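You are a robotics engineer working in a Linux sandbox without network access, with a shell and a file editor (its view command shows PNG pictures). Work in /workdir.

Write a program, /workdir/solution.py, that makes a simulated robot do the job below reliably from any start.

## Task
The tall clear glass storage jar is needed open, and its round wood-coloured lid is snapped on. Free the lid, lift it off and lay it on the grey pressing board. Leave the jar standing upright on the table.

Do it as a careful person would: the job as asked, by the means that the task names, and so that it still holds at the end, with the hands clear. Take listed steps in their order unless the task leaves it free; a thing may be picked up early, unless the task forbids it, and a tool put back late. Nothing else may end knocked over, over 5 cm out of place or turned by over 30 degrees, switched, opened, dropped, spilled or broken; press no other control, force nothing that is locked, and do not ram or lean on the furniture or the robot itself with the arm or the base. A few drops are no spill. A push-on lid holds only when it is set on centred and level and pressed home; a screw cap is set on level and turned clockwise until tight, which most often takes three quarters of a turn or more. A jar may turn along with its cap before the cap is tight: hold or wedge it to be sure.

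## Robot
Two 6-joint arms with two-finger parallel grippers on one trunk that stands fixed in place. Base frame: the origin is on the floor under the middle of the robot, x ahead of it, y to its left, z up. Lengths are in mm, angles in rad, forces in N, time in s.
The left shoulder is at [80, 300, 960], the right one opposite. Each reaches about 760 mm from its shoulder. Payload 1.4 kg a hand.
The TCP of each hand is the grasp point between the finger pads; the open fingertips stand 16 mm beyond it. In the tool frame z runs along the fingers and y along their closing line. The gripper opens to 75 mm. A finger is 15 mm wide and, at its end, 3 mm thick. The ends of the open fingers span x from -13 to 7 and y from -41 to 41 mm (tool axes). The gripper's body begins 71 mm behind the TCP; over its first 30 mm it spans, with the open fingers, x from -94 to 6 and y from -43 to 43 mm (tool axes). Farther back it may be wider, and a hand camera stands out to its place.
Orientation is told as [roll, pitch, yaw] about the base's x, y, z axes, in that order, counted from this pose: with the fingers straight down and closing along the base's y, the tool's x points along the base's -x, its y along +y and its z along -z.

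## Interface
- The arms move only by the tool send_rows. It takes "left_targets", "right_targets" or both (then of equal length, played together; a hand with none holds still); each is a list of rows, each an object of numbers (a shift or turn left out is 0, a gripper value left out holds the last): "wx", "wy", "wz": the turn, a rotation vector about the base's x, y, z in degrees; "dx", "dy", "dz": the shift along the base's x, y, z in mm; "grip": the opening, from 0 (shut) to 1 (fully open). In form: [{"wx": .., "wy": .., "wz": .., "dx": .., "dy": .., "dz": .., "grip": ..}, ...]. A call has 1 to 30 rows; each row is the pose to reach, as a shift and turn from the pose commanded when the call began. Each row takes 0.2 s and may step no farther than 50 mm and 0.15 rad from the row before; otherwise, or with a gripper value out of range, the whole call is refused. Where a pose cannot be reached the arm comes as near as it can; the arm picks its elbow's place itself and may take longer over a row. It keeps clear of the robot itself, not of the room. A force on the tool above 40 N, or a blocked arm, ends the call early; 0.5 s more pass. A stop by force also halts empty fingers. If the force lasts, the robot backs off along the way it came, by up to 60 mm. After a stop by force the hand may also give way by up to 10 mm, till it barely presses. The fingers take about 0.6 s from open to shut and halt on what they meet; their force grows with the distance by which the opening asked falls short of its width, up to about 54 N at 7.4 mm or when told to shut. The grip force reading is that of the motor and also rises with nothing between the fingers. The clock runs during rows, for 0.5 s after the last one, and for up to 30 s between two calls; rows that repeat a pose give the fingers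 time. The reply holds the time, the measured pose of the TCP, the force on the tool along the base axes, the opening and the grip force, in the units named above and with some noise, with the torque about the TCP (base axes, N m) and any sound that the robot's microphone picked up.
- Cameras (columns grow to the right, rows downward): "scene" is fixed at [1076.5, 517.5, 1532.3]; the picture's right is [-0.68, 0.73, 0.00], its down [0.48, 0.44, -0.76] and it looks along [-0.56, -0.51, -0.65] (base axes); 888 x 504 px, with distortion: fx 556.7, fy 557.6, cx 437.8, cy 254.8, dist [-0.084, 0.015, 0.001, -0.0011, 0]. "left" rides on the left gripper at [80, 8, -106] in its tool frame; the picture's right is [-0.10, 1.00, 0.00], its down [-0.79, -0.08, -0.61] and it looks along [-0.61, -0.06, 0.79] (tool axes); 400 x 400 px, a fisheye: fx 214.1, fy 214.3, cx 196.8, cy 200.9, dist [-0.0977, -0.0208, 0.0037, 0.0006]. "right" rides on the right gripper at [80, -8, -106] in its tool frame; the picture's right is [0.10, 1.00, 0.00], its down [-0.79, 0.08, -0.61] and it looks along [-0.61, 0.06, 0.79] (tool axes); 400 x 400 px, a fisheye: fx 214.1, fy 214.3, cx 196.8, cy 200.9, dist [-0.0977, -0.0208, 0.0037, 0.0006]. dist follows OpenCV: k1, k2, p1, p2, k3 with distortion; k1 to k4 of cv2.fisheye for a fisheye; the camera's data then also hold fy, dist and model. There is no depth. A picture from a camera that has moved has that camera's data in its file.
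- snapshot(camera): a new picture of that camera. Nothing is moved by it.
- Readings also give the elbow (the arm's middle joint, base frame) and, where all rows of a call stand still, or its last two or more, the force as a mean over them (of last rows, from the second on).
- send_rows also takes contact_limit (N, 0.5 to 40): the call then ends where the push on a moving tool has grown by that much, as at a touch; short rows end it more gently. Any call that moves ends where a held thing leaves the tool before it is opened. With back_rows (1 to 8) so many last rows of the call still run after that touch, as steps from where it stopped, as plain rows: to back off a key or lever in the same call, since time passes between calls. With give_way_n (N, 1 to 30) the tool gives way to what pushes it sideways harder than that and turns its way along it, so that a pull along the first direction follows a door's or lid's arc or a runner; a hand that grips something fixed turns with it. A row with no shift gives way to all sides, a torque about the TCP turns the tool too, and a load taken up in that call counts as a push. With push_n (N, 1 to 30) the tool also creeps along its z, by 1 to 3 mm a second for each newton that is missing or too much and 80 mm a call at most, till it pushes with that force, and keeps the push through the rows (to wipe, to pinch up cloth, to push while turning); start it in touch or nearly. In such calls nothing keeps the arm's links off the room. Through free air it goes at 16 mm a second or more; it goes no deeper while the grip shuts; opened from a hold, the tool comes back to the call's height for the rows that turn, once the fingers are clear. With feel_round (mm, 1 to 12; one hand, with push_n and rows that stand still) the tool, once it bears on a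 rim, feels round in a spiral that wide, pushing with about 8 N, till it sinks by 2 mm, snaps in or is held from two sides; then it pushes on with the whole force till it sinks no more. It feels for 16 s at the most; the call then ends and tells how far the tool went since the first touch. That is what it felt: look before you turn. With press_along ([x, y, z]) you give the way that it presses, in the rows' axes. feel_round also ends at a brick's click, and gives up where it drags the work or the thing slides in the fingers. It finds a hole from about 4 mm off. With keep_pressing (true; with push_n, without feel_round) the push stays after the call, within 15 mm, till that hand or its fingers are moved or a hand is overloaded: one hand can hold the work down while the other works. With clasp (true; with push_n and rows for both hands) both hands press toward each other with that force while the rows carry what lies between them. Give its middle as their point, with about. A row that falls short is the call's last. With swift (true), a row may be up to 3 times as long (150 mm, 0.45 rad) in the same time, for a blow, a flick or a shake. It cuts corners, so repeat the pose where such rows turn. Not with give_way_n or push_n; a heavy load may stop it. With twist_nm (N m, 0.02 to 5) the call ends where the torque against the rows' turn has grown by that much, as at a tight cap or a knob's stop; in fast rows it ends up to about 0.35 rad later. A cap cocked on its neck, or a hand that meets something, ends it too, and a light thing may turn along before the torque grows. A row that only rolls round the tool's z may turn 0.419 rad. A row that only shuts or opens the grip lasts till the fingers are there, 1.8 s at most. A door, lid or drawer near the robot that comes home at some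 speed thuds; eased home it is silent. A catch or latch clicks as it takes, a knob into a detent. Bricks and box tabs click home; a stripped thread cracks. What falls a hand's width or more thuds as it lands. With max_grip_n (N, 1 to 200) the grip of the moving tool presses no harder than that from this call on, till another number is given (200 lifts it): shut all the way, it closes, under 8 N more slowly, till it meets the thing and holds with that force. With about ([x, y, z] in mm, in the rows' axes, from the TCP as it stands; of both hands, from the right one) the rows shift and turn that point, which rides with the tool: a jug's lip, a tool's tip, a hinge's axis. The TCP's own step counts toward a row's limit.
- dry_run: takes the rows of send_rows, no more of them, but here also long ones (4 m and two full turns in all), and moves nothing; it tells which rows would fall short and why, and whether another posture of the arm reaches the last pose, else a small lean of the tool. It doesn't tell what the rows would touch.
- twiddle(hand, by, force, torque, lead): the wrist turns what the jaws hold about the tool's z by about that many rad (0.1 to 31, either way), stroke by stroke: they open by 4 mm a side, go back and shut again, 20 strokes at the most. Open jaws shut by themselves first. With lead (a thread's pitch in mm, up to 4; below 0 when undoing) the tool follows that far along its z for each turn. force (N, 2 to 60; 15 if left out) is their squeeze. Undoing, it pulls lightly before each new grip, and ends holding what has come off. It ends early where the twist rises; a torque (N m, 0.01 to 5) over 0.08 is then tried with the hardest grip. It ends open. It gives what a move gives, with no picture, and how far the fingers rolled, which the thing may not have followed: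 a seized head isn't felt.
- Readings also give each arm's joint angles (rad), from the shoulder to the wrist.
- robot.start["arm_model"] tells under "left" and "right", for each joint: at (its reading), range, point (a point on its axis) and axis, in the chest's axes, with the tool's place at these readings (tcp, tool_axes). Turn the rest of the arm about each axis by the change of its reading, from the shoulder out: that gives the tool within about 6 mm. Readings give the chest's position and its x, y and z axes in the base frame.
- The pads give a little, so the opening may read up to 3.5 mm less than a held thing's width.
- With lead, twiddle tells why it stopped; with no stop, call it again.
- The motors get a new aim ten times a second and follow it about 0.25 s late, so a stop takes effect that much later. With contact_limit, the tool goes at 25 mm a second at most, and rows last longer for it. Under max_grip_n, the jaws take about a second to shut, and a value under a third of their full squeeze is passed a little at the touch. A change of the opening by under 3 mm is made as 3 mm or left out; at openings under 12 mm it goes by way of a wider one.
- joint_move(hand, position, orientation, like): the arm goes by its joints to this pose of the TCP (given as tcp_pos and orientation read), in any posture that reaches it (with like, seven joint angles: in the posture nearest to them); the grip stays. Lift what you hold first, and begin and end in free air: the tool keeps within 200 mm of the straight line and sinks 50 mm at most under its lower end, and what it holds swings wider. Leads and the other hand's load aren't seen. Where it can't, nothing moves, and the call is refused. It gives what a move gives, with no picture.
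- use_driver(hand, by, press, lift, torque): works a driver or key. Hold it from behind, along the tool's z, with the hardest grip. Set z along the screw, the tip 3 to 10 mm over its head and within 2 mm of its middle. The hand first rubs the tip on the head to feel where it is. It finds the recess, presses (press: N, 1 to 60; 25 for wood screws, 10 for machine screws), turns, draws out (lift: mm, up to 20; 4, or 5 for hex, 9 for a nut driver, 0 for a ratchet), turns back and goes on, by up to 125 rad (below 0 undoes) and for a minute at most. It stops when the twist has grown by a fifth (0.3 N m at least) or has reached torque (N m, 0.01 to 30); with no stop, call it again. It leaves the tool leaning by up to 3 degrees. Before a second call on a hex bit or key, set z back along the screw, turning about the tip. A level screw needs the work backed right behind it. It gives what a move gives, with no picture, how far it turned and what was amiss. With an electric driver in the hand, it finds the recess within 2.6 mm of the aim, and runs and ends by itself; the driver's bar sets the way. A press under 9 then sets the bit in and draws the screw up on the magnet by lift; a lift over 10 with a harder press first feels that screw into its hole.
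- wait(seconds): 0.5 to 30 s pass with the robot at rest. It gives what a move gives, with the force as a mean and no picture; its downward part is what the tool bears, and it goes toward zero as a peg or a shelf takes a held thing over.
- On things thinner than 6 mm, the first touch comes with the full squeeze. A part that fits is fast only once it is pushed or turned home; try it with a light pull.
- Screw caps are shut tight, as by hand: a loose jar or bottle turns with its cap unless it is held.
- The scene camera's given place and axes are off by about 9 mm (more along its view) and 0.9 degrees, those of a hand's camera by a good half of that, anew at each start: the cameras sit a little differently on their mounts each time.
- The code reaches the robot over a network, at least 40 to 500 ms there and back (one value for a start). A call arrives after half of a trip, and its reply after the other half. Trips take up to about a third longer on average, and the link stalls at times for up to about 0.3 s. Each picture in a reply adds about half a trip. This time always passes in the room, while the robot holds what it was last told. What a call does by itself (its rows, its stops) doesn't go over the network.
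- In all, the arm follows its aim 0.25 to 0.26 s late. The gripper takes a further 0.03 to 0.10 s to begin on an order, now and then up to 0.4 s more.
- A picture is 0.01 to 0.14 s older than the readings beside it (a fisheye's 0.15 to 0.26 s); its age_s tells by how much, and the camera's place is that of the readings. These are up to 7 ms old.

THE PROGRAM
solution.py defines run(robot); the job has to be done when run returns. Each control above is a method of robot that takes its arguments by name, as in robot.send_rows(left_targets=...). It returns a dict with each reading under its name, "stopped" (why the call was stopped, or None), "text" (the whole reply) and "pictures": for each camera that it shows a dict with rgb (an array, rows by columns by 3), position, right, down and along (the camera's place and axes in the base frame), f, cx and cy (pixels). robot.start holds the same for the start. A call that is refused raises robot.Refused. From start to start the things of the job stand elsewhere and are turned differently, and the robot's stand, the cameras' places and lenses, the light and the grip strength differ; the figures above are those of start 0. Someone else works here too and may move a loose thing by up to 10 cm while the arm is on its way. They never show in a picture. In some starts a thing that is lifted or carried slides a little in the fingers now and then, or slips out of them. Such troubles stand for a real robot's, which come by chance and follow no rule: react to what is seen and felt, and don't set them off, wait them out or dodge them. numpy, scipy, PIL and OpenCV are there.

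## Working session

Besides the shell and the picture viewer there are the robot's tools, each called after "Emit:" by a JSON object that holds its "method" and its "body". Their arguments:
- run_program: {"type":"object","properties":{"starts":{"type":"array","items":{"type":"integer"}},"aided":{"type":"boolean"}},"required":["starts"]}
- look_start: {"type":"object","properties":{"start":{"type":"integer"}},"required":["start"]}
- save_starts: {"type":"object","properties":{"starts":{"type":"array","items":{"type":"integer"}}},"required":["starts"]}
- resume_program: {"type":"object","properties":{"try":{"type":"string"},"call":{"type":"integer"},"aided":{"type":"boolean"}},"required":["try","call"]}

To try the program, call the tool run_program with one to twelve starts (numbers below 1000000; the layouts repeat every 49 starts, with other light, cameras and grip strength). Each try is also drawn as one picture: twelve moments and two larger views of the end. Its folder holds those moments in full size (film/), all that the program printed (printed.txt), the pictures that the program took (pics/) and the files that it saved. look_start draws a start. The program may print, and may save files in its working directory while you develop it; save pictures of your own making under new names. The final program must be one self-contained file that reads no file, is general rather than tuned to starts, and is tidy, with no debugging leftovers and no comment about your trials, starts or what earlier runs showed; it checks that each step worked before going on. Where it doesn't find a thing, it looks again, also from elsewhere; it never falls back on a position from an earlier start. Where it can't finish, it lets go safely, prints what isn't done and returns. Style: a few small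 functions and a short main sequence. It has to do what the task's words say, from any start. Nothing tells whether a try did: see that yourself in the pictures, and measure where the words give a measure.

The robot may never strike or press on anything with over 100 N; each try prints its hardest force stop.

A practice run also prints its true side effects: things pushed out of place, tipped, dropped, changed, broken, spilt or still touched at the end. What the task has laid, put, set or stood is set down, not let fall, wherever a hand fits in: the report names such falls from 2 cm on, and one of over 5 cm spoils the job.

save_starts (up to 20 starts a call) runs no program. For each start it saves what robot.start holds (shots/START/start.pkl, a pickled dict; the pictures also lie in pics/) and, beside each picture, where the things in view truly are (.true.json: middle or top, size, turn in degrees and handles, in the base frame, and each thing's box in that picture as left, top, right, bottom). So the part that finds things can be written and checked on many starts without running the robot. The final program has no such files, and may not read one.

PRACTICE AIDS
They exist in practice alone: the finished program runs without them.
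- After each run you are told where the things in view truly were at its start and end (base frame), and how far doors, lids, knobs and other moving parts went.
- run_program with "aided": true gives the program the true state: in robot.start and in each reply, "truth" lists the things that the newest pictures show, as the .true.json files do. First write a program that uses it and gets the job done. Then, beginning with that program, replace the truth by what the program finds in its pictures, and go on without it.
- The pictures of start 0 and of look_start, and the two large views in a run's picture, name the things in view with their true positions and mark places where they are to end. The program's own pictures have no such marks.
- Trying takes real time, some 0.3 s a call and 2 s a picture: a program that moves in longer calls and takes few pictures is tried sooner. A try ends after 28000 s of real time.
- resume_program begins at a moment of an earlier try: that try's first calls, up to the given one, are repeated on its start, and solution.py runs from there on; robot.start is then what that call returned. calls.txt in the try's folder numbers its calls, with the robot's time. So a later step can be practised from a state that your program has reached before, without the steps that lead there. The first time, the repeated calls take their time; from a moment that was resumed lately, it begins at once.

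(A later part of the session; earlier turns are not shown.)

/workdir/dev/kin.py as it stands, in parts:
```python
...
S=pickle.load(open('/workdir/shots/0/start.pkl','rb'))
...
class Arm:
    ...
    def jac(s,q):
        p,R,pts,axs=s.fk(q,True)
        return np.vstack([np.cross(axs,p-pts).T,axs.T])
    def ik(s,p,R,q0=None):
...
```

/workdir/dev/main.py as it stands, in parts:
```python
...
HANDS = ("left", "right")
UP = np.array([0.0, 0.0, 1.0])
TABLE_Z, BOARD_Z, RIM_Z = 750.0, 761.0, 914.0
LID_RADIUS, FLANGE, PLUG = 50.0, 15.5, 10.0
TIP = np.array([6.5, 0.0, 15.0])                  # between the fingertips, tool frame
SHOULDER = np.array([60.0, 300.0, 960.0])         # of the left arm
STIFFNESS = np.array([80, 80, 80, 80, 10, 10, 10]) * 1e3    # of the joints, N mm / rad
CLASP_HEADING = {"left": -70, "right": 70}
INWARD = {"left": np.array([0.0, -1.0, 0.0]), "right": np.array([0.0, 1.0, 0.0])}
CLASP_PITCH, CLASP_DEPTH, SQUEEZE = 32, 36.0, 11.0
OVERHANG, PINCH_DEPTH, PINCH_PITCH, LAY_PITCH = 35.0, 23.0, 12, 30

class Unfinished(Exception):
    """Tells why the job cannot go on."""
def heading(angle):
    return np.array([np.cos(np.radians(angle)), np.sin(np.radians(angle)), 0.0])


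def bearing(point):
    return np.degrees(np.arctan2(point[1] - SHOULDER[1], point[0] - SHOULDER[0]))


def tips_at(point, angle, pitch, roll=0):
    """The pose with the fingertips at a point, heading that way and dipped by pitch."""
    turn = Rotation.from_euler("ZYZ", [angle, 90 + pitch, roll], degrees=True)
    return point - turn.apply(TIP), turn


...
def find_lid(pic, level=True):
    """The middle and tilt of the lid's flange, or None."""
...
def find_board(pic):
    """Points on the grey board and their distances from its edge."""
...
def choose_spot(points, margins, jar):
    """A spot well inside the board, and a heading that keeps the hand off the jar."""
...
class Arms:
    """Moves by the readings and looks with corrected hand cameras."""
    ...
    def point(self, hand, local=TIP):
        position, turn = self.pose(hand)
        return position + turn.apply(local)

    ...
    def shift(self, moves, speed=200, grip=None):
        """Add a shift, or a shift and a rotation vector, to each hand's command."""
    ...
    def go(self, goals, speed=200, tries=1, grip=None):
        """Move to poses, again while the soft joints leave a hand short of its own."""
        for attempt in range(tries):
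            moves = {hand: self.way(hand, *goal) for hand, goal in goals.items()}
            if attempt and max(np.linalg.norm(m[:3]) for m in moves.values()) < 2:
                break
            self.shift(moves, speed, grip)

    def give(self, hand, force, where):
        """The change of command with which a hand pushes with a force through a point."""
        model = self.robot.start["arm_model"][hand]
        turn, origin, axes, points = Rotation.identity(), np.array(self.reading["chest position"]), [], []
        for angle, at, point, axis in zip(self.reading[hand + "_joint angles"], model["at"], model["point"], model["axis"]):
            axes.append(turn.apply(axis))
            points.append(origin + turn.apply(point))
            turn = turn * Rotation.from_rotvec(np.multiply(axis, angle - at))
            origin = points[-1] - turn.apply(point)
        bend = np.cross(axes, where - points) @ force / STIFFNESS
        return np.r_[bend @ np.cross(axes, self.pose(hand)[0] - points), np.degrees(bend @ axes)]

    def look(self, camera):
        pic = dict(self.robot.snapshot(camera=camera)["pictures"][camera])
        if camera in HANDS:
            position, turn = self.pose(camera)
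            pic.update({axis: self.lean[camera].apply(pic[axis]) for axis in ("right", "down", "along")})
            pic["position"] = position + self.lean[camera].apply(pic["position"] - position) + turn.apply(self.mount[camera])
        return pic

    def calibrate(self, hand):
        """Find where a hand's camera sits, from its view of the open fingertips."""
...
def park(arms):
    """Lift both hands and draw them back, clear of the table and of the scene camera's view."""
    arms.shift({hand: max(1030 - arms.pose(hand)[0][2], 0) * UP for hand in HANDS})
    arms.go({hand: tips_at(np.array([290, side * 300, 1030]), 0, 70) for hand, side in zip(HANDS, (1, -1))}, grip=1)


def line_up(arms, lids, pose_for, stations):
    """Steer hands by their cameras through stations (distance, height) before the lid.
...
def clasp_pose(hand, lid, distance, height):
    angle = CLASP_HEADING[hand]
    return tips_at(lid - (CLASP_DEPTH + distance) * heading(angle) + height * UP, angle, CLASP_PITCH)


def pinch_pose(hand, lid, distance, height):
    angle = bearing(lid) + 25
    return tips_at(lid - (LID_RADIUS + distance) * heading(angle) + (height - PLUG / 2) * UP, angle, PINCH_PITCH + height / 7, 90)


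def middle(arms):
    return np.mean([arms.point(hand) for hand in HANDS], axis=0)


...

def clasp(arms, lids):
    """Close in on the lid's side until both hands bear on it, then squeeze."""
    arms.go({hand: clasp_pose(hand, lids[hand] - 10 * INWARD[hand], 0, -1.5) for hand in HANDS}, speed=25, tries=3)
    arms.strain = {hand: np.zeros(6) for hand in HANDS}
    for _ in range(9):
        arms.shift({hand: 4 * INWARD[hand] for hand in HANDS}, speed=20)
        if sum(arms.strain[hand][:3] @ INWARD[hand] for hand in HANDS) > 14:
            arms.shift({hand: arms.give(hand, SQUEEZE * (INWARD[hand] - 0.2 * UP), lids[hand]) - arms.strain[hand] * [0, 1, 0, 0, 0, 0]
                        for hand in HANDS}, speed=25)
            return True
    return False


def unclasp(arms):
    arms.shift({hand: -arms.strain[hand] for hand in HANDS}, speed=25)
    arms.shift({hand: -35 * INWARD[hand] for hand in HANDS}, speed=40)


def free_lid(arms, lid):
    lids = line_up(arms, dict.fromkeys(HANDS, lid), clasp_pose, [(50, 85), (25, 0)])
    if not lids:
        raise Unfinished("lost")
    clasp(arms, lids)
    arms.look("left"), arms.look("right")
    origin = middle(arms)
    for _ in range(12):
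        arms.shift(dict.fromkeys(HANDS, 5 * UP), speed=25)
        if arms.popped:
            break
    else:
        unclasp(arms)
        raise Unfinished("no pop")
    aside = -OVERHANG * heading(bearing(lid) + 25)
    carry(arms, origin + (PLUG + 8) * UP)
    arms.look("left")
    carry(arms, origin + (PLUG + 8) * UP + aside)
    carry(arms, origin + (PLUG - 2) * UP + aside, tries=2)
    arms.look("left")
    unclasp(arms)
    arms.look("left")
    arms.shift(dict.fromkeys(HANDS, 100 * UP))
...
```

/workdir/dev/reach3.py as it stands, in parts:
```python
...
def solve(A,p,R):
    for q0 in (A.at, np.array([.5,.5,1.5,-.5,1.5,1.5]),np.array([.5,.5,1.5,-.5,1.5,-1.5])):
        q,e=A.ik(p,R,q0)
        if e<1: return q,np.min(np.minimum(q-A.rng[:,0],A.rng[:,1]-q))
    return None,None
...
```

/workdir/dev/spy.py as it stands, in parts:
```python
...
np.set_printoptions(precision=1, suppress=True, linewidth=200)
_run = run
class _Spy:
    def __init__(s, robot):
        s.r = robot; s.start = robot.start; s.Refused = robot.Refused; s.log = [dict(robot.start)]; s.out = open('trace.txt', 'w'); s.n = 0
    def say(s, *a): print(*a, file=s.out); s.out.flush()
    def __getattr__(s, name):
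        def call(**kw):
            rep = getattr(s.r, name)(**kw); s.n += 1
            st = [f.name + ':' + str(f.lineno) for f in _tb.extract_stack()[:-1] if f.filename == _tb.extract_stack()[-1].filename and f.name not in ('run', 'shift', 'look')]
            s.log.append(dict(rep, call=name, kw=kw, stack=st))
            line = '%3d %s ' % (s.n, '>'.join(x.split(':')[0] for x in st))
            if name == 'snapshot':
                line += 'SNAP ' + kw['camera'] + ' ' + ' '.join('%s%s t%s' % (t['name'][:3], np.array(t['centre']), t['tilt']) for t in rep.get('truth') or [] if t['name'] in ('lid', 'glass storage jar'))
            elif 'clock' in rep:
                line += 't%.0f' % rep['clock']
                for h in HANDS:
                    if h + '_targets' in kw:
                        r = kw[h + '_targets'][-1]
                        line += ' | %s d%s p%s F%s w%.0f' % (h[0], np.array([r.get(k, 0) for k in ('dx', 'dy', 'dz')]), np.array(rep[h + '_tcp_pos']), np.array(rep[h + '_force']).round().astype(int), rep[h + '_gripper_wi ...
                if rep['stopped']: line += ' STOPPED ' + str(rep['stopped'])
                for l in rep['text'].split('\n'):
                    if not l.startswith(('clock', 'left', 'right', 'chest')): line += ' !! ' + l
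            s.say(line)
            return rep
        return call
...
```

View /workdir/start0/pics/000_scene.png

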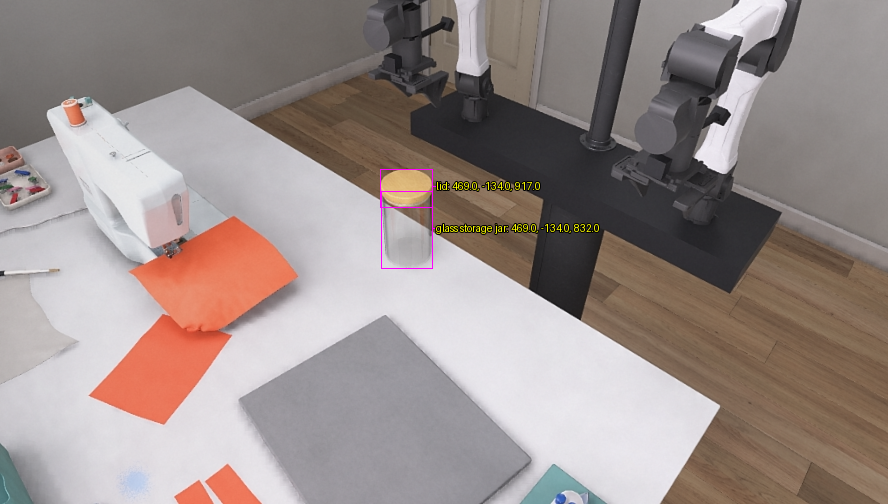

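```bash
cd /workdir; for r in 004_start6 005_start6 006_start6 007_start5; do echo == $r; ls runs/$r; cut -c1-200 runs/$r/calls.txt | tail -22; done; grep -l clasp dev/*.py
```

```text
== 004_start6
calls.txt
film
film.png
log.pkl
pics
printed.txt
solution.py
1 3.3 s send_rows
2 3.5 s snapshot
3 3.9 s snapshot
4 4.3 s snapshot
5 6.0 s send_rows
6 6.2 s snapshot
7 6.6 s snapshot
8 7.0 s snapshot
9 8.1 s send_rows
10 8.3 s snapshot
11 8.7 s snapshot
12 9.1 s snapshot
== 005_start6
calls.txt
film
film.png
log.pkl
pics
printed.txt
solution.py
5 7.4 s snapshot
6 9.6 s send_rows
7 11.5 s send_rows
8 13.2 s send_rows
9 15.0 s send_rows
10 15.3 s snapshot
11 15.7 s snapshot
12 16.0 s snapshot
13 18.7 s send_rows
14 19.0 s snapshot
15 19.4 s snapshot
16 19.7 s snapshot
17 22.6 s send_rows
18 25.4 s wait
19 25.7 s snapshot
20 26.1 s snapshot
21 26.4 s snapshot
22 29.3 s send_rows
23 32.1 s wait
24 32.3 s snapshot
25 32.7 s snapshot
26 33.1 s snapshot
== 006_start6
calls.txt
film
film.png
log.pkl
pics
printed.txt
solution.py
10 12.9 s snapshot
11 13.2 s snapshot
12 15.3 s send_rows
13 15.6 s snapshot
14 16.0 s snapshot
15 16.4 s snapshot
16 18.5 s send_rows
17 18.8 s snapshot
18 20.8 s send_rows
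19 21.1 s snapshot
20 23.1 s send_rows
21 23.4 s snapshot
22 25.5 s send_rows
23 25.8 s snapshot
24 27.9 s send_rows
25 28.1 s snapshot
26 28.5 s snapshot
27 28.9 s snapshot
28 32.2 s send_rows
29 32.5 s snapshot
30 35.2 s send_rows
31 35.5 s snapshot
== 007_start5
calls.txt
film
film.png
log.pkl
pics
printed.txt
solution.py
1 0.9 s send_rows
2 4.4 s send_rows
3 4.7 s snapshot
4 5.2 s snapshot
5 5.7 s snapshot
6 7.0 s send_rows
7 8.4 s send_rows
8 9.9 s send_rows
9 10.2 s snapshot
10 10.8 s snapshot
11 12.0 s send_rows
12 13.4 s send_rows
13 16.3 s send_rows
14 19.6 s send_rows
15 19.9 s snapshot
16 21.4 s send_rows
17 21.7 s snapshot
18 22.2 s snapshot
19 23.4 s send_rows
dev/main.py
```

```bash
cd /workdir; cat dev/stiff.py | head -50; cat shots/6/pics/*scene*.true.json | head -c 2500; python3 - <<'E'
import pickle
log=pickle.load(open('/workdir/runs/011_start6/log.pkl','rb'))
print(log[23]['text'])
E
```

```text
import sys; sys.path.insert(0,'/workdir/dev')
from kin import *
np.set_printoptions(precision=3,suppress=True,linewidth=170)
log=pickle.load(open(sys.argv[1],'rb'))
for h in ('left','right'):
    A=Arm(h,log[0]); D=[];T=[]
    for r in log:
        if 'cmd' not in r: continue
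        q=np.array(r[h+'_joint angles'])[A.idx]
        p,R=A.fk(q)
        qc,e=A.ik(*r['cmd'][h],q)
        J=A.jac(q); J[:3]/=1000
        tau=-J.T@np.r_[r[h+'_force'],r[h+'_ft_torque']]
        print(h[0],'fkerr',np.round(p-r[h+'_tcp_pos'],1),'dq',qc-q,'tau',np.round(tau,2))
        D.append(qc-q);T.append(tau)
    D=np.array(D);T=np.array(T)
    print([np.round(np.polyfit(D[:,j],T[:,j],1),2) for j in range(6)])
{"time_s": 0.0, "things": [{"name": "glass storage jar", "centre": [441.0, 7.0, 832.0], "size": [100.0, 100.0, 164.0], "yaw": 56.0, "tilt": 0, "foot_top_z": [750.0, 914.0], "box": [419, 214, 477, 296]}, {"name": "pressing board", "top": [710.0, 110.0, 761.0], "size": [370.0, 290.0], "yaw": -90.0}, {"name": "lid", "centre": [441.0, 7.0, 917.0], "size": [100.0, 100.0, 25.0], "yaw": 56.0, "tilt": 0, "foot_top_z": [904.0, 930.0], "box": [419, 187, 477, 233]}]}clock: 26.9
left_tcp_pos: [427.9, 46.7, 930.3]
left_orientation: [0.032, -1.035, -1.231]
left_force: [-3.3, 9.9, 3.9]
left_ft_torque: [0.15, -0.02, 0.46]
left_gripper_width: 75.0
left_finger_force: 0.1
left_joint angles: [0.412, 0.201, 0.0, 2.098, -0.031, 0.92, -0.487]
left_elbow: [126.8, 270.9, 1219.0]
right_tcp_pos: [429.2, -30.4, 930.6]
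right_orientation: [-0.018, -0.995, 1.225]
right_force: [-3.7, -10.7, 3.0]
right_ft_torque: [-0.13, -0.1, -0.36]
right_gripper_width: 75.0
right_finger_force: 0.5
right_joint angles: [0.459, 0.239, 0.0, 2.021, 0.035, 0.967, -0.476]
right_elbow: [133.9, -263.1, 1216.9]
left joints allow a turn about the tool's z of: [1.571, -2.618]
right joints allow a turn about the tool's z of: [2.618, -1.571]
chest position: [-0.0, 0.2, 960.1]
chest axes: [[1.0, 0.0, 0.0001], [0.0, 1.0, 0.0], [-0.0001, 0.0, 1.0]]
```

```bash
cd /workdir; cat > dev/reach4.py <<'E'
import sys,json,glob; sys.path.insert(0,'/workdir/dev')
from kin import *
import main as M
np.set_printoptions(precision=2,suppress=True,linewidth=170)
J=[]
for s in range(49):
    t=json.load(open(glob.glob(f'/workdir/shots/{s}/pics/*scene*.true.json')[0]))['things']
    J.append([x for x in t if x['name']=='lid'][0]['centre'])
J=np.array(J)
A={h:Arm(h) for h in ('left','right')}
print(A['left'].rng, A['left'].pt, A['left'].tcp)
for hd in (55,62,70,80):
  for pitch in (0,10,15,20,32):
    m=[];E=[]
    for j in J:
        mm=[]
        for h,sg in (('left',-1),('right',1)):
            p,R=M.tips_at(np.array([j[0],j[1],922])-36*M.heading(sg*hd),sg*hd,pitch)
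            q,e=A[h].ik(p,R.as_matrix(),np.array([-sg*0.4,0.2,2.1,0,sg*-0.9*-1 if 0 else 0.9,-0.4])*1.0)
            mm.append(np.minimum(q-A[h].rng[:,0],A[h].rng[:,1]-q) if e<2 else np.full(6,-1.))
        m.append(np.min(mm,0))
    m=np.array(m); print(hd,pitch,'fail',(m.min(1)<0).sum(),'tight',(m.min(1)<0.1).sum(),m[m.min(1)>=0].min(0))
E
python3 dev/reach4.py
```

```text
[[-2.58  3.02]
 [-1.54  2.06]
 [ 0.03  3.05]
 [-1.54  1.54]
 [ 0.03  3.11]
 [-2.06  2.06]] [[  60.   300.   919.1]
 [  80.   299.9  960. ]
 [ 101.   299.8 1223.2]
 [ 349.6  298.8 1266.1]
 [ 389.3  298.7 1192.2]
 [ 349.9  298.6 1156.8]] [ 306.2  298.1 1025.7]
55 0 fail 9 tight 26 [2.18 1.3  0.21 0.   0.37 2.06]
55 10 fail 0 tight 2 [2.02 1.12 0.04 0.51 0.44 1.71]
55 15 fail 0 tight 0 [2.02 1.04 0.13 0.73 0.49 1.58]
55 20 fail 0 tight 0 [2.03 1.02 0.21 0.92 0.56 1.49]
55 32 fail 0 tight 0 [2.03 1.06 0.42 1.35 0.74 1.37]
62 0 fail 6 tight 17 [2.25 1.26 0.19 0.   0.22 2.06]
62 10 fail 0 tight 0 [2.11 1.23 0.13 0.53 0.3  1.53]
62 15 fail 0 tight 0 [2.1  1.15 0.22 0.75 0.37 1.38]
62 20 fail 0 tight 0 [2.1  1.13 0.3  0.94 0.45 1.29]
62 32 fail 0 tight 0 [2.09 1.15 0.49 1.18 0.65 1.18]
70 0 fail 2 tight 12 [2.31 1.21 0.2  0.   0.06 2.05]
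70 10 fail 0 tight 0 [2.2  1.28 0.27 0.57 0.18 1.13]
70 15 fail 0 tight 0 [2.19 1.28 0.35 0.78 0.27 1.02]
70 20 fail 0 tight 0 [2.18 1.26 0.43 0.97 0.36 0.97]
70 32 fail 0 tight 0 [2.15 1.21 0.59 0.94 0.57 0.94]
80 0 fail 5 tight 16 [2.32 1.11 0.27 0.07 0.   2.02]
80 10 fail 0 tight 0 [2.29 1.19 0.47 0.38 0.14 0.22]
80 15 fail 0 tight 0 [2.28 1.19 0.55 0.51 0.23 0.38]
80 20 fail 0 tight 0 [2.26 1.18 0.62 0.56 0.31 0.47]
80 32 fail 0 tight 0 [2.22 1.05 0.71 0.59 0.53 0.61]
```

```bash
cd /workdir; python3 - <<'E'
import pickle,numpy as np
np.set_printoptions(precision=1,suppress=True,linewidth=170)
from scipy.spatial.transform import Rotation as R
for run,rng in (('011',range(19,39)),('009',range(17,38))):
  log=pickle.load(open(f'/workdir/runs/{run}_start6/log.pkl','rb'))
  for i in rng:
    r=log[i]
    if r['call']!='send_rows': continue
    s=f'{i} '
    for h in ('left','right'):
        t=R.from_euler('xyz',r[h+'_orientation'])*R.from_euler('y',np.pi)
        e=t.as_euler('ZYZ',degrees=True)-[0,90,0]
        tips=[r[h+'_tcp_pos']+t.apply([6.5,sd*37.5,15]) for sd in (-1,1)]
        s+=f' | {e} {tips[0]} {tips[1]} T{np.array(r[h+"_ft_torque"])*10}'
    print(s)
E
```

```text
19  | [-69.3  29.8   1.2] [396.5  30.5 921.8] [466.9  56.2 923.2] T[-0.2 -0.5 -0.5] | [69.6 32.7 -1. ] [465.8 -42.3 918.2] [395.3 -16.9 917.1] T[ 0.  -0.1  0.6]
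20  | [-69.5  30.1   1. ] [394.9  27.8 919.9] [465.3  53.5 921. ] T[ 0.   0.3 -0.9] | [69.6 32.7 -0.9] [465.8 -39.9 918.5] [395.3 -14.4 917.5] T[ 0.5 -0.7  0.5]
21  | [-68.8  30.5   1. ] [395.8  27.3 918.7] [466.   53.8 919.9] T[-0.1  0.4 -0.4] | [69.2 33.  -0.9] [466.8 -39.2 917.8] [396.4 -13.2 916.8] T[ 0.6 -0.7  1. ]
22  | [-68.1  31.1   1.1] [396.7  26.5 916.2] [466.6  53.8 917.4] T[-0.1  0.2 -0.6] | [68.5 33.5 -1. ] [467.5 -38.3 916.8] [397.5 -11.5 915.8] T[ 0.3 -0.2  0.9]
23  | [-68.4  30.7   1.1] [396.5  24.4 916.4] [466.5  51.3 917.7] T[ 1.5 -0.2  4.6] | [69.  33.  -0.7] [467.6 -35.2 917.3] [397.4  -8.7 916.6] T[-1.3 -1.  -3.6]
26  | [-68.5  30.7   1. ] [396.6  24.5 916.8] [466.6  51.4 917.9] T[ 0.1 -1.4  3.6] | [69.  33.  -0.7] [467.5 -35.1 917.6] [397.3  -8.6 916.9] T[-0.3 -2.5 -2.7]
27  | [-69.   31.2   0.2] [394.7  24.9 917.6] [464.8  51.6 917.9] T[ 0.5 -2.1  3.7] | [69.5 33.6  0.1] [465.5 -35.3 917.6] [395.3  -9.  917.7] T[-0.2 -2.1 -2.3]
28  | [-69.4  31.7  -0.4] [393.   24.9 918.8] [463.1  51.6 918.4] T[ 0.5 -1.6  4.2] | [69.8 34.1  0.7] [463.9 -35.8 917.8] [393.7  -9.4 918.6] T[-0.1 -2.  -3. ]
29  | [-69.9  32.2  -1.1] [391.7  25.2 921.2] [461.8  51.7 920. ] T[ 0.2 -1.1  3.3] | [70.3 34.6  1.5] [462.6 -35.6 919. ] [392.4  -9.2 920.6] T[-1.  -2.  -3.1]
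30  | [-70.3  33.   -2.2] [394.   26.8 930.3] [464.   53.6 927.9] T[0.1 0.2 3.1] | [70.9 34.8  2.2] [465.7 -34.2 931.3] [395.4  -8.1 933.7] T[-1.9 -1.1 -3.9]
31  | [-70.   33.2  -2.1] [395.4  26.3 933.8] [465.3  53.4 931.5] T[-0.2 -0.8  2.9] | [71.1 34.1  2.4] [468.2 -33.8 939.2] [397.8  -8.  941.8] T[-1.2 -0.6 -4.2]
32  | [-70.2  33.2  -2.3] [395.5  26.2 934.2] [465.5  53.1 931.7] T[ 0.1 -0.5  3.3] | [71.3 33.9  2.4] [468.6 -34.  939.5] [398.2  -8.3 942.2] T[-2.1  0.3 -4.3]
34  | [-70.8  34.5  -3.9] [361.   29.4 927. ] [430.7  56.7 922.9] T[-0.3  1.1  2.9] | [72.3 29.5 -0.6] [441.5 -18.5 964.4] [370.    4.  963.7] T[-1.2  0.5 -1.9]
35  | [-69.3  33.8  -2.4] [362.1  25.  923.3] [431.6  53.1 920.6] T[0.  1.8 2.7] | [71.4 28.2 -2. ] [441.3 -19.7 965.3] [369.8   3.  962.9] T[-0.9 -0.2 -2.1]
36  | [-68.2  33.4  -1.1] [362.8  23.  918.1] [432.1  51.7 916.9] T[0.9 1.4 3.4] | [70.9 27.2 -3. ] [440.4 -20.5 962.3] [369.    2.3 958.8] T[-0.7  0.  -2.2]
37  | [-67.   32.1   0.6] [364.1  19.9 913.1] [433.3  48.9 913.8] T[0.6 0.9 4.3] | [69.2 25.5 -5.4] [445.4 -21.  960.8] [374.5   2.6 954.4] T[-0.3 -0.7 -2.2]
38  | [-65.7  30.5   2.5] [365.8  19.1 910.4] [434.8  48.4 913.2] T[-0.5  0.2  4. ] | [68.6 23.8 -6.7] [445.5 -21.1 959.2] [374.9   2.9 951.3] T[ 0.2  0.6 -1.9]
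17  | [-68.9  31.1   1.1] [396.2  25.6 923.2] [466.5  51.8 924.4] T[-0.4 -1.4 -0.7] | [68.1 34.4 -0.8] [465.1 -39.7 912.7] [395.3 -12.2 911.8] T[ 0.4 -0.5  0.4]
18  | [-68.3  31.2   1.3] [397.3  24.5 923.1] [467.3  51.4 924.6] T[-1.   0.1 -1.8] | [68.2 35.  -0.6] [467.1 -38.8 913.3] [397.3 -11.4 912.7] T[0.4 0.4 0.6]
19  | [-68.   31.4   1.5] [397.8  24.3 922.9] [467.7  51.4 924.6] T[-0.4  0.3 -1.8] | [67.9 34.9 -0.9] [467.5 -38.2 913.8] [397.8 -10.6 912.8] T[0.1 1.1 1.4]
20  | [-67.7  31.5   1.7] [398.4  23.9 922.6] [468.3  51.3 924.5] T[-1.   0.3 -2.4] | [67.7 35.  -1.1] [468.  -37.9 913.6] [398.3 -10.2 912.4] T[0.3 0.5 1.7]
23  | [-67.2  31.2   2.1] [401.   22.2 923.3] [470.6  50.  925.6] T[-0.4  1.3 -1.2] | [67.6 34.7 -1.3] [471.  -35.4 913.8] [401.3  -7.7 912.4] T[-0.6 -0.6  0.8]
26  | [-67.2  31.2   2.1] [401.1  22.1 923.6] [470.7  49.9 925.9] T[-1.3 -0.6 -1.6] | [67.6 34.7 -1.3] [471.  -35.4 914.1] [401.3  -7.7 912.7] T[ 1.  -1.1  1.4]
27  | [-67.2  31.6   1.8] [401.5  22.4 925.3] [471.1  50.3 927.3] T[-0.6  0.3 -0.6] | [67.5 34.9 -1.1] [471.3 -35.2 915.6] [401.7  -7.4 914.4] T[ 0.5 -1.2  0.9]
29  | [-67.3  32.7   1.1] [401.1  22.3 932.5] [470.6  50.4 933.7] T[-0.8 -0.2 -0.2] | [68.1 35.8  0. ] [470.7 -35.3 921. ] [401.1  -7.4 921. ] T[ 0.9 -1.1  0.3]
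30  | [-67.1  32.7   1.4] [401.7  22.1 942.9] [471.1  50.4 944.4] T[-0.6 -0.1 -0.3] | [67.9 35.8 -0.1] [471.6 -35.4 930.4] [402.1  -7.2 930.3] T[ 0.6 -1.6  0.2]
33  | [-66.5  33.1   1.8] [367.1  26.4 945.9] [436.3  55.2 947.8] T[0.4 0.7 0.8] | [67.7 36.9  0.3] [436.1 -30.6 931.4] [366.8  -2.  931.8] T[-0.3  0.7 -0.7]
34  | [-66.4  32.9   1.9] [366.1  26.8 944.4] [435.3  55.6 946.4] T[0.7 0.7 0.4] | [67.4 37.   0.1] [434.8 -30.4 930.1] [365.6  -1.5 930.2] T[-0.6  0.6 -0.6]
35  | [-66.2  32.3   2.4] [365.8  26.6 938.5] [435.1  55.2 941.1] T[0.9 1.6 0.5] | [67.1 36.5 -0.4] [434.5 -30.2 924.5] [365.3  -1.3 924.1] T[-1.   1.2 -1.1]
36  | [-65.7  31.9   2.9] [366.9  26.2 936.2] [436.   55.1 939.5] T[1.5 1.  0.6] | [66.8 35.9 -0.9] [435.9 -29.6 924. ] [366.7  -0.7 923.1] T[-1.3  0.8 -1.4]
37  | [-65.4  31.2   3.5] [368.6  26.3 935.3] [437.6  55.2 939.2] T[ 0.1  1.5 -0.4] | [66.2 35.4 -1.6] [437.5 -29.4 923.8] [368.4  -0.3 922.1] T[-1.8  1.2 -1.5]
```

```bash
cd /workdir; cat > dev/stiff2.py <<'E'
import sys; sys.path.insert(0,'/workdir/dev')
from kin import *
np.set_printoptions(precision=3,suppress=True,linewidth=170)
D=[];T=[];W=[]
for run in sys.argv[1:]:
  log=pickle.load(open(f'/workdir/runs/{run}/log.pkl','rb'))
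  for h in ('left','right'):
    A=Arm(h,log[0]); prev=None
    for i,r in enumerate(log):
        if r.get('call')!='send_rows': continue
        if prev is not None and h+'_targets' in r['kw'] and not r['stopped']:
            row=r['kw'][h+'_targets'][-1]
            mv=np.array([row.get(k,0) for k in ('dx','dy','dz','wx','wy','wz')])
            q0=np.array(prev[h+'_joint angles'])[A.idx]; q1=np.array(r[h+'_joint angles'])[A.idx]
            if np.abs(q1-q0).max()<0.06:
                J=A.jac(q0); dqc=np.linalg.solve(J,np.r_[mv[:3],np.radians(mv[3:])])
                tau=[]
                for rr,q in ((prev,q0),(r,q1)):
                    J=A.jac(q); J[:3]/=1000
                    tau.append(-J.T@np.r_[rr[h+'_force'],rr[h+'_ft_torque']])
                D.append(dqc-(q1-q0)); T.append(tau[1]-tau[0])
                if np.linalg.norm(mv[:3])>20: print(run,i,h,D[-1],T[-1],mv.round(1))
        prev=r
D=np.array(D);T=np.array(T)
print(len(D),[(round(float(D[:,j]@T[:,j]/(D[:,j]@D[:,j])),1),round(float(np.corrcoef(D[:,j],T[:,j])[0,1]),2)) for j in range(6)])
E
python3 dev/stiff2.py 009_start6 010_start6 011_start6
```

```text
009_start6 23 left [ 0.022 -0.004 -0.004 -0.027 -0.068  0.002] [ 2.373  0.049 -0.8   -0.566 -0.709 -0.037] [ -5.3 -18.8  11.7  -3.3  -1.1  -3.7]
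009_start6 40 left [-0.022 -0.     0.007  0.041  0.055 -0.009] [-1.828 -0.633 -0.161  0.031  0.476 -0.16 ] [  5.3  18.8 -11.7   3.3   1.1   3.7]
009_start6 23 right [ 0.021 -0.01  -0.    -0.036 -0.059  0.007] [ 1.206  0.081 -0.465 -0.283 -0.441  0.089] [-4.2 20.3 12.8  3.7 -1.3  3.6]
009_start6 40 right [-0.022  0.003  0.     0.058  0.054 -0.008] [-0.813 -1.596  0.414  0.697  0.023  0.068] [  4.2 -20.3 -12.8  -3.7   1.3  -3.6]
010_start6 23 left [ 0.026 -0.013  0.005 -0.022 -0.079  0.002] [ 2.257 -0.183  0.708  0.418 -1.043  0.183] [ -8.7 -22.5  16.4  -4.5  -1.9  -4.9]
010_start6 23 right [ 0.022 -0.014 -0.002 -0.046 -0.091  0.003] [ 1.857 -0.966 -2.316 -1.325 -0.553 -0.169] [-4.5 25.6 21.8  5.2 -2.1  5. ]
011_start6 23 left [ 0.029 -0.003  0.006 -0.021 -0.128 -0.009] [ 2.826  0.883 -0.081 -0.231 -1.01  -0.102] [-20.1 -27.1   9.8  -5.    0.4  -7.9]
011_start6 40 left [-0.056  0.011 -0.018  0.041  0.142 -0.003] [-5.172 -1.905 -1.871 -0.785  1.76  -0.129] [ 33.2  38.6 -13.8   6.4  -1.3  10.8]
011_start6 53 left [-0.005 -0.006  0.025 -0.009  0.007 -0.009] [-0.064  0.71   1.672  1.218 -0.053  0.185] [  3.7   1.3 -21.6   3.3   1.5  -0.5]
011_start6 23 right [ 0.033 -0.005  0.008 -0.037 -0.125 -0.01 ] [ 2.839  1.124  0.561  0.118 -1.042 -0.001] [-18.7  30.5  11.7   5.6  -0.    7.8]
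011_start6 40 right [-0.043 -0.015 -0.039 -0.066  0.071 -0.009] [-4.39  -3.222 -2.715 -1.097  1.198 -0.181] [ 41.9 -14.   30.9   1.2  -7.8  -6.7]
145 [(82.7, 0.87), (54.0, 0.48), (84.8, 0.7), (1.3, 0.05), (9.2, 0.76), (5.2, 0.22)]
```

```bash
cd /workdir; python3 - <<'E'
import pickle,glob,numpy as np,sys
sys.path.insert(0,'dev')
from kin import *
np.set_printoptions(precision=2,suppress=True,linewidth=170)
print(np.array(S['arm_model']['left']['axis']), S['arm_model']['left']['range'][2])
for f in sorted(glob.glob('runs/007*/log.pkl')):
    log=pickle.load(open(f,'rb'))
    for h in ('left','right'):
        A=Arm(h,log[0]);T=[];F=[]
        for r in log:
            if r.get('call')=='send_rows':
                q=np.array(r[h+'_joint angles'])[A.idx]; J=A.jac(q); J[:3]/=1000
                w=np.r_[r[h+'_force'],r[h+'_ft_torque']]; T.append(-J.T@w); F.append(w)
        T=np.array(T);F=np.array(F)
        print(f[9:16],h[0],len(T),'tau min',T.min(0),'max',T.max(0),'F',np.abs(F).max(0)[:3])
E
```

```text
[[ 0.    0.   -1.  ]
 [ 0.    1.    0.  ]
 [ 0.    0.    0.  ]
 [ 0.    1.    0.  ]
 [ 0.    1.    0.  ]
 [ 1.   -0.    0.  ]
 [-0.    0.01  1.  ]] [0.0, 0.0]Traceback (most recent call last):
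  File "<stdin>", line 15, in <module>
    return umr_minimum(a, axis, None, out, keepdims, initial, where)
ValueError: zero-size array to reduction operation minimum which has no identity
```

View /workdir/runs/009_start6/film.png

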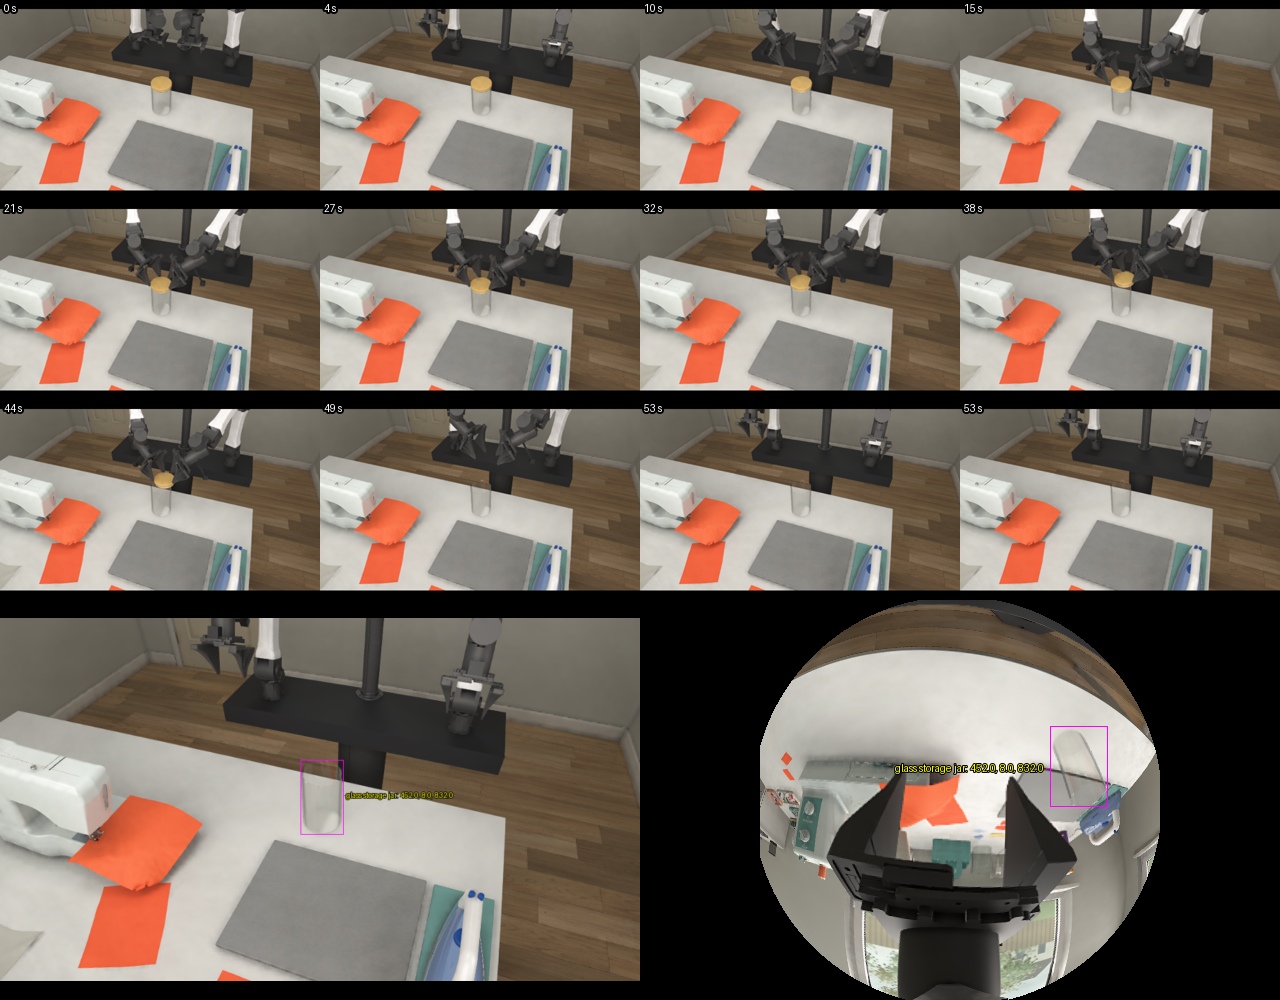

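```bash
cd /workdir; python3 - <<'E'
import pickle,glob,numpy as np,sys
sys.path.insert(0,'dev')
from kin import *
np.set_printoptions(precision=2,suppress=True,linewidth=170)
for f in sorted(glob.glob('runs/007*/log.pkl')):
    log=pickle.load(open(f,'rb'))
    for h in ('left','right'):
        A=Arm(h,log[0]);T=[];F=[]
        for r in log[1:]:
            if h+'_force' in r:
                q=np.array(r[h+'_joint angles'])[A.idx]; J=A.jac(q); J[:3]/=1000
                w=np.r_[r[h+'_force'],r[h+'_ft_torque']]; T.append(-J.T@w); F.append(w)
        T=np.array(T);F=np.array(F)
        print(f[9:16],h[0],len(T),'tau min',T.min(0),'max',T.max(0),'F',np.abs(F).max(0)[:3])
log=pickle.load(open('runs/005_start6/log.pkl','rb'))
for r in log[16:26]:
    if 'left_force' in r: print(r['left_force'],r['left_ft_torque'],[k for k in r if 'mean' in k], [l for l in r['text'].split('\n') if 'mean' in l])
log=pickle.load(open('runs/011_start6/log.pkl','rb'))
print(list(log[23].keys()), list(log[24].keys()))
E
```

```text
start12 l 11 tau min [-0.92 -1.3  -1.78 -0.93 -0.32 -0.19] max [0.65 1.01 1.22 0.67 0.85 0.17] F [4.6 3.4 4.1]
start12 r 11 tau min [-1.34 -1.14 -2.25 -1.27 -0.26 -0.25] max [0.19 1.01 1.2  0.82 0.31 0.09] F [5.4 3.4 5.3]
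start17 l 11 tau min [-0.68 -2.11 -1.98 -0.76 -0.4  -0.14] max [0.61 1.3  1.92 1.2  0.9  0.13] F [5.9 5.1 4.8]
start17 r 11 tau min [-0.72 -0.79 -1.31 -0.9  -0.19 -0.2 ] max [0.62 0.39 0.52 0.42 0.07 0.12] F [3.9 2.1 2.5]
start18 l 11 tau min [-0.64 -0.64 -1.37 -0.85 -0.28 -0.2 ] max [0.47 0.98 1.42 0.87 0.77 0.14] F [4.3 2.7 3.9]
start18 r 11 tau min [-0.61 -0.93 -2.1  -1.06 -0.22 -0.2 ] max [0.16 0.95 1.47 0.79 0.32 0.11] F [4.3 3.8 5. ]
start21 l 11 tau min [-0.74 -2.36 -2.49 -1.82 -0.35 -0.18] max [0.39 1.04 1.28 0.89 1.07 0.1 ] F [6.  6.1 4.8]
start21 r 11 tau min [-1.65 -0.8  -2.35 -1.39 -0.36 -0.3 ] max [0.62 0.71 0.76 0.64 0.17 0.15] F [6.1 4.  3.1]
start35 l 11 tau min [-0.98 -0.59 -1.14 -0.79 -0.08 -0.27] max [0.47 0.56 1.25 0.6  0.68 0.13] F [3.5 2.5 2.5]
start35 r 11 tau min [-0.56 -1.21 -2.08 -1.18 -0.34 -0.18] max [0.37 0.69 1.74 1.06 0.26 0.07] F [5.5 5.9 3.2]
start40 l 11 tau min [-0.55 -1.1  -1.33 -0.76 -0.32 -0.1 ] max [0.89 1.11 1.4  0.65 0.48 0.17] F [2.6 4.6 3.2]
start40 r 11 tau min [-0.46 -0.6  -1.23 -0.73 -0.24 -0.07] max [0.46 0.43 1.4  0.64 0.18 0.03] F [3.2 2.1 3.2]
start46 l 11 tau min [-1.16 -1.72 -3.45 -2.36 -0.58 -0.5 ] max [0.32 1.44 2.01 1.52 1.31 0.2 ] F [10.5  6.7  3.6]
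start46 r 11 tau min [-0.41 -0.96 -0.63 -0.51 -0.48 -0.12] max [1.33 1.17 2.   1.41 0.26 0.31] F [7.1 2.2 3.7]
start5/ l 11 tau min [-1.07 -1.12 -1.73 -1.25 -0.53 -0.24] max [1.22 1.6  2.12 1.52 0.81 0.3 ] F [7.9 2.5 3.6]
start5/ r 11 tau min [-1.33 -1.64 -3.57 -2.82 -0.76 -0.41] max [0.75 1.88 2.4  1.88 0.77 0.26] F [11.7  6.3  4.4]
[-2.7, -1.2, 0.1] [0.07, -0.04, 0.06] [] []
[-2.8, -0.4, -0.6] [0.03, -0.05, 0.03] ['left_mean force', 'right_mean force'] ['left_mean force: [-3.05, -0.96, -0.18]', 'right_mean force: [-2.14, -2.61, 1.22]']
[-2.8, -1.0, -0.1] [0.05, -0.03, 0.06] ['left_mean force', 'right_mean force'] ['left_mean force: [-2.44, -0.86, -0.17]', 'right_mean force: [-0.76, -1.17, -3.06]']
[-2.9, -0.5, -0.3] [0.02, -0.02, 0.03] ['left_mean force', 'right_mean force'] ['left_mean force: [-2.71, -0.95, -0.09]', 'right_mean force: [0.03, -1.21, -2.48]']
['stopped', 'text', 'clock', 'left_tcp_pos', 'left_orientation', 'left_force', 'left_ft_torque', 'left_gripper_width', 'left_finger_force', 'left_joint angles', 'left_elbow', 'right_tcp_pos', 'right_orientation', 'right_force', 'right_ft_torque', 'right_gripper_width', 'right_finger_force', 'right_joint angles', 'right_elbow', "left joints allow a turn about the tool's z of", "right joints allow a turn about the tool's z of", 'chest position', 'chest axes', 'truth', 'pictures', 'call', 'kw', 'stack'] ['stopped', 'text', 'taken', 'truth', 'pictures', 'call', 'kw', 'stack']
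```

```bash
cd /workdir; python3 - <<'E'
s=open('dev/spy.py').read()
s=s.replace("""            s.say(line)
            return rep""","""            if name == 'send_rows' and any(x.split(':')[0] in WATCH for x in st) and s.start.get('truth') is not None:
                p = s.r.snapshot(camera='left'); s.n += 1; s.log.append(dict(p, call='snapshot', kw={}, stack=st))
                line += '  => ' + ' '.join('%s%s t%s' % (t['name'][:3], np.array(t['centre']).astype(int), t['tilt']) for t in p.get('truth') or [] if t['name'] in ('lid', 'glass storage jar'))
            s.say(line)
            return rep""")
s=s.replace("F%s w%.0f' %","F%s T%s w%.0f' %").replace("rep[h + '_gripper_width'])","(np.array(rep[h + '_ft_torque'])*100).round().astype(int), rep[h + '_gripper_width'])")
s=s.replace("_run = run\n","_run = run\nWATCH = globals().get('WATCH', ())\n")
open('dev/spy.py','w').write(s)
E
cat > dev/x1.py <<'E'

WATCH = ('ex',)
def ex(arms):
    arms.shift(dict.fromkeys(HANDS, 0 * UP), grip=0.8)
    print(arms.reading['left_finger_force'], arms.reading['right_finger_force'])
    arms.shift(dict.fromkeys(HANDS, 0 * UP), grip=0.8)
    print(arms.reading['left_finger_force'], arms.reading['right_finger_force'])
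    for _ in range(5):
        arms.shift(dict.fromkeys(HANDS, 6 * UP), speed=25)
        print(arms.reading['left_finger_force'], arms.reading['right_finger_force'])
    arms.shift(dict.fromkeys(HANDS, np.array([-33., 0, 0])), speed=25)
    print(arms.reading['left_finger_force'], arms.reading['right_finger_force'])
    arms.shift({'right': np.array([0, -10., 0])}, speed=25, grip=1)
    arms.shift({'right': np.array([0, -30., 0])}, speed=25, grip=1)
    print(arms.reading['left_finger_force'], arms.reading['right_finger_force'])
def run(robot):
    ex(Arms(robot))
E
cat dev/main.py dev/x1.py dev/spy.py > solution.py
```

```text
(no output)
```

Emit:
{"method": "resume_program", "body": {"try": "011_start6", "call": 22, "aided": true}}

```text
start 6: the program ran to its end; ended at 44 s after 20 calls; force stops 0; side effects: jar/cap is still touched; picture: runs/012_start6/film.png
truly, at the start (base frame, mm): glass storage jar middle [441.0, 7.0, 832.0], turned 56.0 degrees; pressing board top [710.0, 110.0, 761.0], turned -90.0 degrees; lid middle [441.0, 7.0, 917.0], turned 56.0 degrees
truly, at the end (base frame, mm): glass storage jar middle [454.0, 8.0, 832.0], turned 56.0 degrees; pressing board top [710.0, 110.0, 761.0], turned -90.0 degrees; lid middle [418.0, 1.0, 927.0], turned 59.0 degrees; pressing board middle [710.0, 110.0, 756.0], turned -90.0 degrees
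truly, parts that move: iron heat dial turns from 0 (shut) to 270 (open) degrees: 0 at the start, 0 to 0 on the way, 0 at the end
0.9 1.2
0.8 1.3
1.0 1.1
1.3 1.4
1.5 1.3
1.3 0.9
1.5 1.0
1.0 1.9
0.1 0.1
```

```bash
cd /workdir; cut -c1-300 runs/012_start6/trace.txt | sed 's/  */ /g'
```

```text
 1 ex t26 | l d[0. 0. 0.] p[432.7 55. 925.8] F[-2 5 0] T[-2 2 0] w59 | r d[0. 0. 0.] p[433.3 -39.7 926.5] F[-2 -6 0] T[ 5 -1 -6] w58 => gla[454 8 832] t0 lid[454 8 917] t0
 3 ex t28 | l d[0. 0. 0.] p[432.7 55. 925.8] F[-1 4 1] T[-9 4 2] w59 | r d[0. 0. 0.] p[433.3 -39.7 926.5] F[-4 -6 0] T[10 -4 -1] w58 => gla[454 8 832] t0 lid[454 8 917] t0
 5 ex t29 | l d[0. 0. 6.] p[432.5 54.8 926.4] F[-2 5 -1] T[ -7 -11 -4] w59 | r d[0. 0. 6.] p[433.2 -39.8 927.5] F[-2 -5 -2] T[ 7 -1 -2] w58 => gla[454 8 832] t0 lid[454 8 917] t0
 7 ex t31 | l d[0. 0. 6.] p[432. 55.4 927.9] F[ 0 4 -3] T[-7 -6 -2] w59 | r d[0. 0. 6.] p[432.6 -39.8 928.8] F[-1 -4 -3] T[ 8 -7 2] w58 => gla[454 8 832] t0 lid[454 8 917] t0
 9 ex t33 | l d[0. 0. 6.] p[432. 55.5 931.9] F[ 0 3 -3] T[-7 -8 -1] w59 | r d[0. 0. 6.] p[432.7 -39.5 932.4] F[-1 -3 -3] T[ 2 -9 -3] w58 !! heard: pop => gla[454 8 832] t0 lid[454 9 920] t0
 11 ex t34 | l d[0. 0. 6.] p[431.5 55.7 937.5] F[ 0 4 -3] T[ -6 -10 2] w59 | r d[0. 0. 6.] p[432.5 -39. 939.1] F[ 0 -4 -2] T[ 6 -8 3] w58 => gla[454 8 832] t0 lid[453 9 926] t0
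 13 ex t36 | l d[0. 0. 6.] p[431.7 55.9 943.5] F[ 0 4 -2] T[-7 -3 5] w59 | r d[0. 0. 6.] p[432.5 -39.1 944.6] F[-1 -3 -2] T[ 6 -8 0] w58 => gla[454 8 832] t0 lid[453 9 932] t0
 15 ex t39 | l d[-33. 0. 0.] p[401. 56.6 947.9] F[4 3 0] T[-3 2 4] w59 | r d[-33. 0. 0.] p[402.2 -38.2 949.3] F[ 3 -4 0] T[1 3 1] w58 => gla[454 8 832] t0 lid[423 10 937] t0
 17 ex t41 | r d[ 0. -10. 0.] p[398. -33.5 958.3] F[3 1 1] T[-5 9 -6] w75 => gla[454 8 832] t0 lid[419 1 927] t0
 19 ex t44 | r d[ 0. -30. 0.] p[401. -63.5 961.9] F[3 2 0] T[ 0 -3 -6] w75 => gla[454 8 832] t0 lid[418 1 927] t0
```

```bash
cd /workdir; cp dev/main.py dev/main_v1.py; python3 - <<'E'
s=open('dev/main.py').read()
a=s.index('def middle(arms):'); 
s=s[:a]+'''def clasp(arms, lids):
    """Close in until both hands bear on the lid's side, then wedge it by narrowing the fingers."""
    for gap in range(14, -20, -3):
        arms.go({hand: clasp_pose(hand, lids[hand] - gap * INWARD[hand], 0, -2) for hand in HANDS}, speed=25)
        if gap > 7:
            arms.strain = {hand: np.zeros(6) for hand in HANDS}
        elif sum(arms.strain[hand][:3] @ INWARD[hand] for hand in HANDS) > 14:
            arms.shift(dict.fromkeys(HANDS, 0 * UP), grip=CLASP_GRIP)
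            return True
    return False


def carry(arms, origins, offset, tries=3):
    """Move the clasping hands to an offset from their origins, level and with their squeeze kept."""
    for _ in range(tries):
        ways = {hand: origins[hand] + offset - arms.point(hand) for hand in HANDS}
        common = np.mean(list(ways.values()), axis=0)
        if np.linalg.norm(common) > 2.5:
            arms.shift({hand: [*common[:2], ways[hand][2]] for hand in HANDS}, speed=25)


def unclasp(arms):
    arms.shift({hand: -arms.strain[hand] for hand in HANDS}, speed=25)
    arms.shift(dict.fromkeys(HANDS, 0 * UP), grip=1)
    arms.shift({hand: -30 * heading(CLASP_HEADING[hand]) * [0.3, 1, 0] + 10 * UP for hand in HANDS}, speed=40)


def free_lid(arms, lid):
    lids = line_up(arms, dict.fromkeys(HANDS, lid), clasp_pose, [(46, 85), (21, 0)])
    if not lids:
        raise Unfinished("lost")
    clasp(arms, lids)
    origins = {hand: arms.point(hand) for hand in HANDS}
    for _ in range(8):
        carry(arms, origins, (np.mean([arms.point(hand) - origins[hand] for hand in HANDS], axis=0)[2] + 7) * UP, tries=1)
        if arms.popped:
            break
    else:
        unclasp(arms)
        raise Unfinished("no pop")
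    aside = -OVERHANG * heading(bearing(lid) + 25)
    carry(arms, origins, (PLUG + 10) * UP)
    for share in (1 / 3, 2 / 3, 1):
        carry(arms, origins, (PLUG + 10) * UP + share * aside, tries=1)
    carry(arms, origins, PLUG * UP + aside, tries=4)
    unclasp(arms)
    arms.shift(dict.fromkeys(HANDS, 100 * UP))
    return np.mean(list(lids.values()), axis=0) + aside + PLUG * UP


def holding(arms):
    return 15 < arms.reading["left_gripper_width"] < 35


def take_lid(arms, lid):
    lids = line_up(arms, {"left": lid}, pinch_pose, [(45, 90), (25, 0)])
    if not lids:
        raise Unfinished("lost")
    arms.go({"left": pinch_pose("left", lids["left"], -PINCH_DEPTH, 0)}, speed=40, tries=2)
    arms.shift({"left": 0 * UP}, grip=0)
    arms.shift({"left": 70 * UP}, speed=70)
    return holding(arms)


def touch_down(arms, local):
    """Lower the left hand until a point that rides with it rests on something."""
    start = arms.point("left", local)[2]
    for step in range(1, 13):
        arms.shift({"left": -7 * UP}, speed=35)
        if arms.point("left", local)[2] - (start - 7 * step) > 9:
            return True
    return False


def lay_lid(arms, spot, angle):
    tips = spot - (LID_RADIUS - PINCH_DEPTH) * heading(angle)
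    arms.go({"left": tips_at(tips + 240 * UP, angle, LAY_PITCH, 90)}, speed=150)
    arms.go({"left": tips_at(tips + 85 * UP, angle, LAY_PITCH, 90)}, speed=100)
    touch_down(arms, TIP + [0, -12, 2 * LID_RADIUS - PINCH_DEPTH])
    arms.shift({"left": 0 * UP}, grip=0.7)
    touch_down(arms, TIP + [0, -29, 0])
    arms.shift({"left": 12 * UP})
    arms.shift({"left": -55 * heading(angle)}, speed=40)


def run(robot):
    arms = Arms(robot)
    park(arms)
    for hand in HANDS:
        arms.calibrate(hand)
    lid = find_lid(arms.look("scene"))[0]
    lid[2] = RIM_Z + FLANGE / 2
    lid = free_lid(arms, lid)
    park(arms)
    board = find_board(arms.look("scene"))
    if not take_lid(arms, lid):
        raise Unfinished("not held")
    lay_lid(arms, *choose_spot(*board, lid + OVERHANG * heading(bearing(lid) + 25)))
    park(arms)
    find_lid(arms.look("scene"))
'''
a=s.index('    def give('); b=s.index('    def look(')
s=s[:a]+s[b:]
s=s.replace('STIFFNESS = np.array([80, 80, 80, 80, 10, 10, 10]) * 1e3    # of the joints, N mm / rad\n','')
s=s.replace('CLASP_PITCH, CLASP_DEPTH, SQUEEZE = 32, 36.0, 11.0','CLASP_PITCH, CLASP_DEPTH, CLASP_GRIP = 32, 40.0, 0.78')
s=s.replace('35.0, 23.0, 12, 30','34.0, 19.0, 12, 30')
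open('dev/main.py','w').write(s)
s=open('dev/spy.py').read()
s=s.replace("if name == 'send_rows' and any(x.split(':')[0] in WATCH for x in st) and","if name == 'send_rows' and (st[-1].split(':')[0] in WATCH or len(st) > 1 and st[-2].split(':')[0] + '>go' in WATCH) and")
s=s.replace("s.say(line)","s.say(' '.join(line.split()).replace('[ ', '[').replace('. ', ' ').replace('.]', ']'))")
open('dev/spy.py','w').write(s)
E
cat > dev/build.sh <<'E'
#!/bin/bash
# usage: build.sh [watched function names...]
cd /workdir
{ cat dev/main.py; printf '\nWATCH = ('; for w in "$@"; do printf '"%s",' "$w"; done; echo ')'; cat dev/spy.py; } > solution.py
python3 -m py_compile solution.py
E
chmod +x dev/build.sh; dev/build.sh clasp unclasp take_lid 'take_lid>go' lay_lid 'lay_lid>go' touch_down
```

```text
(no output)
```

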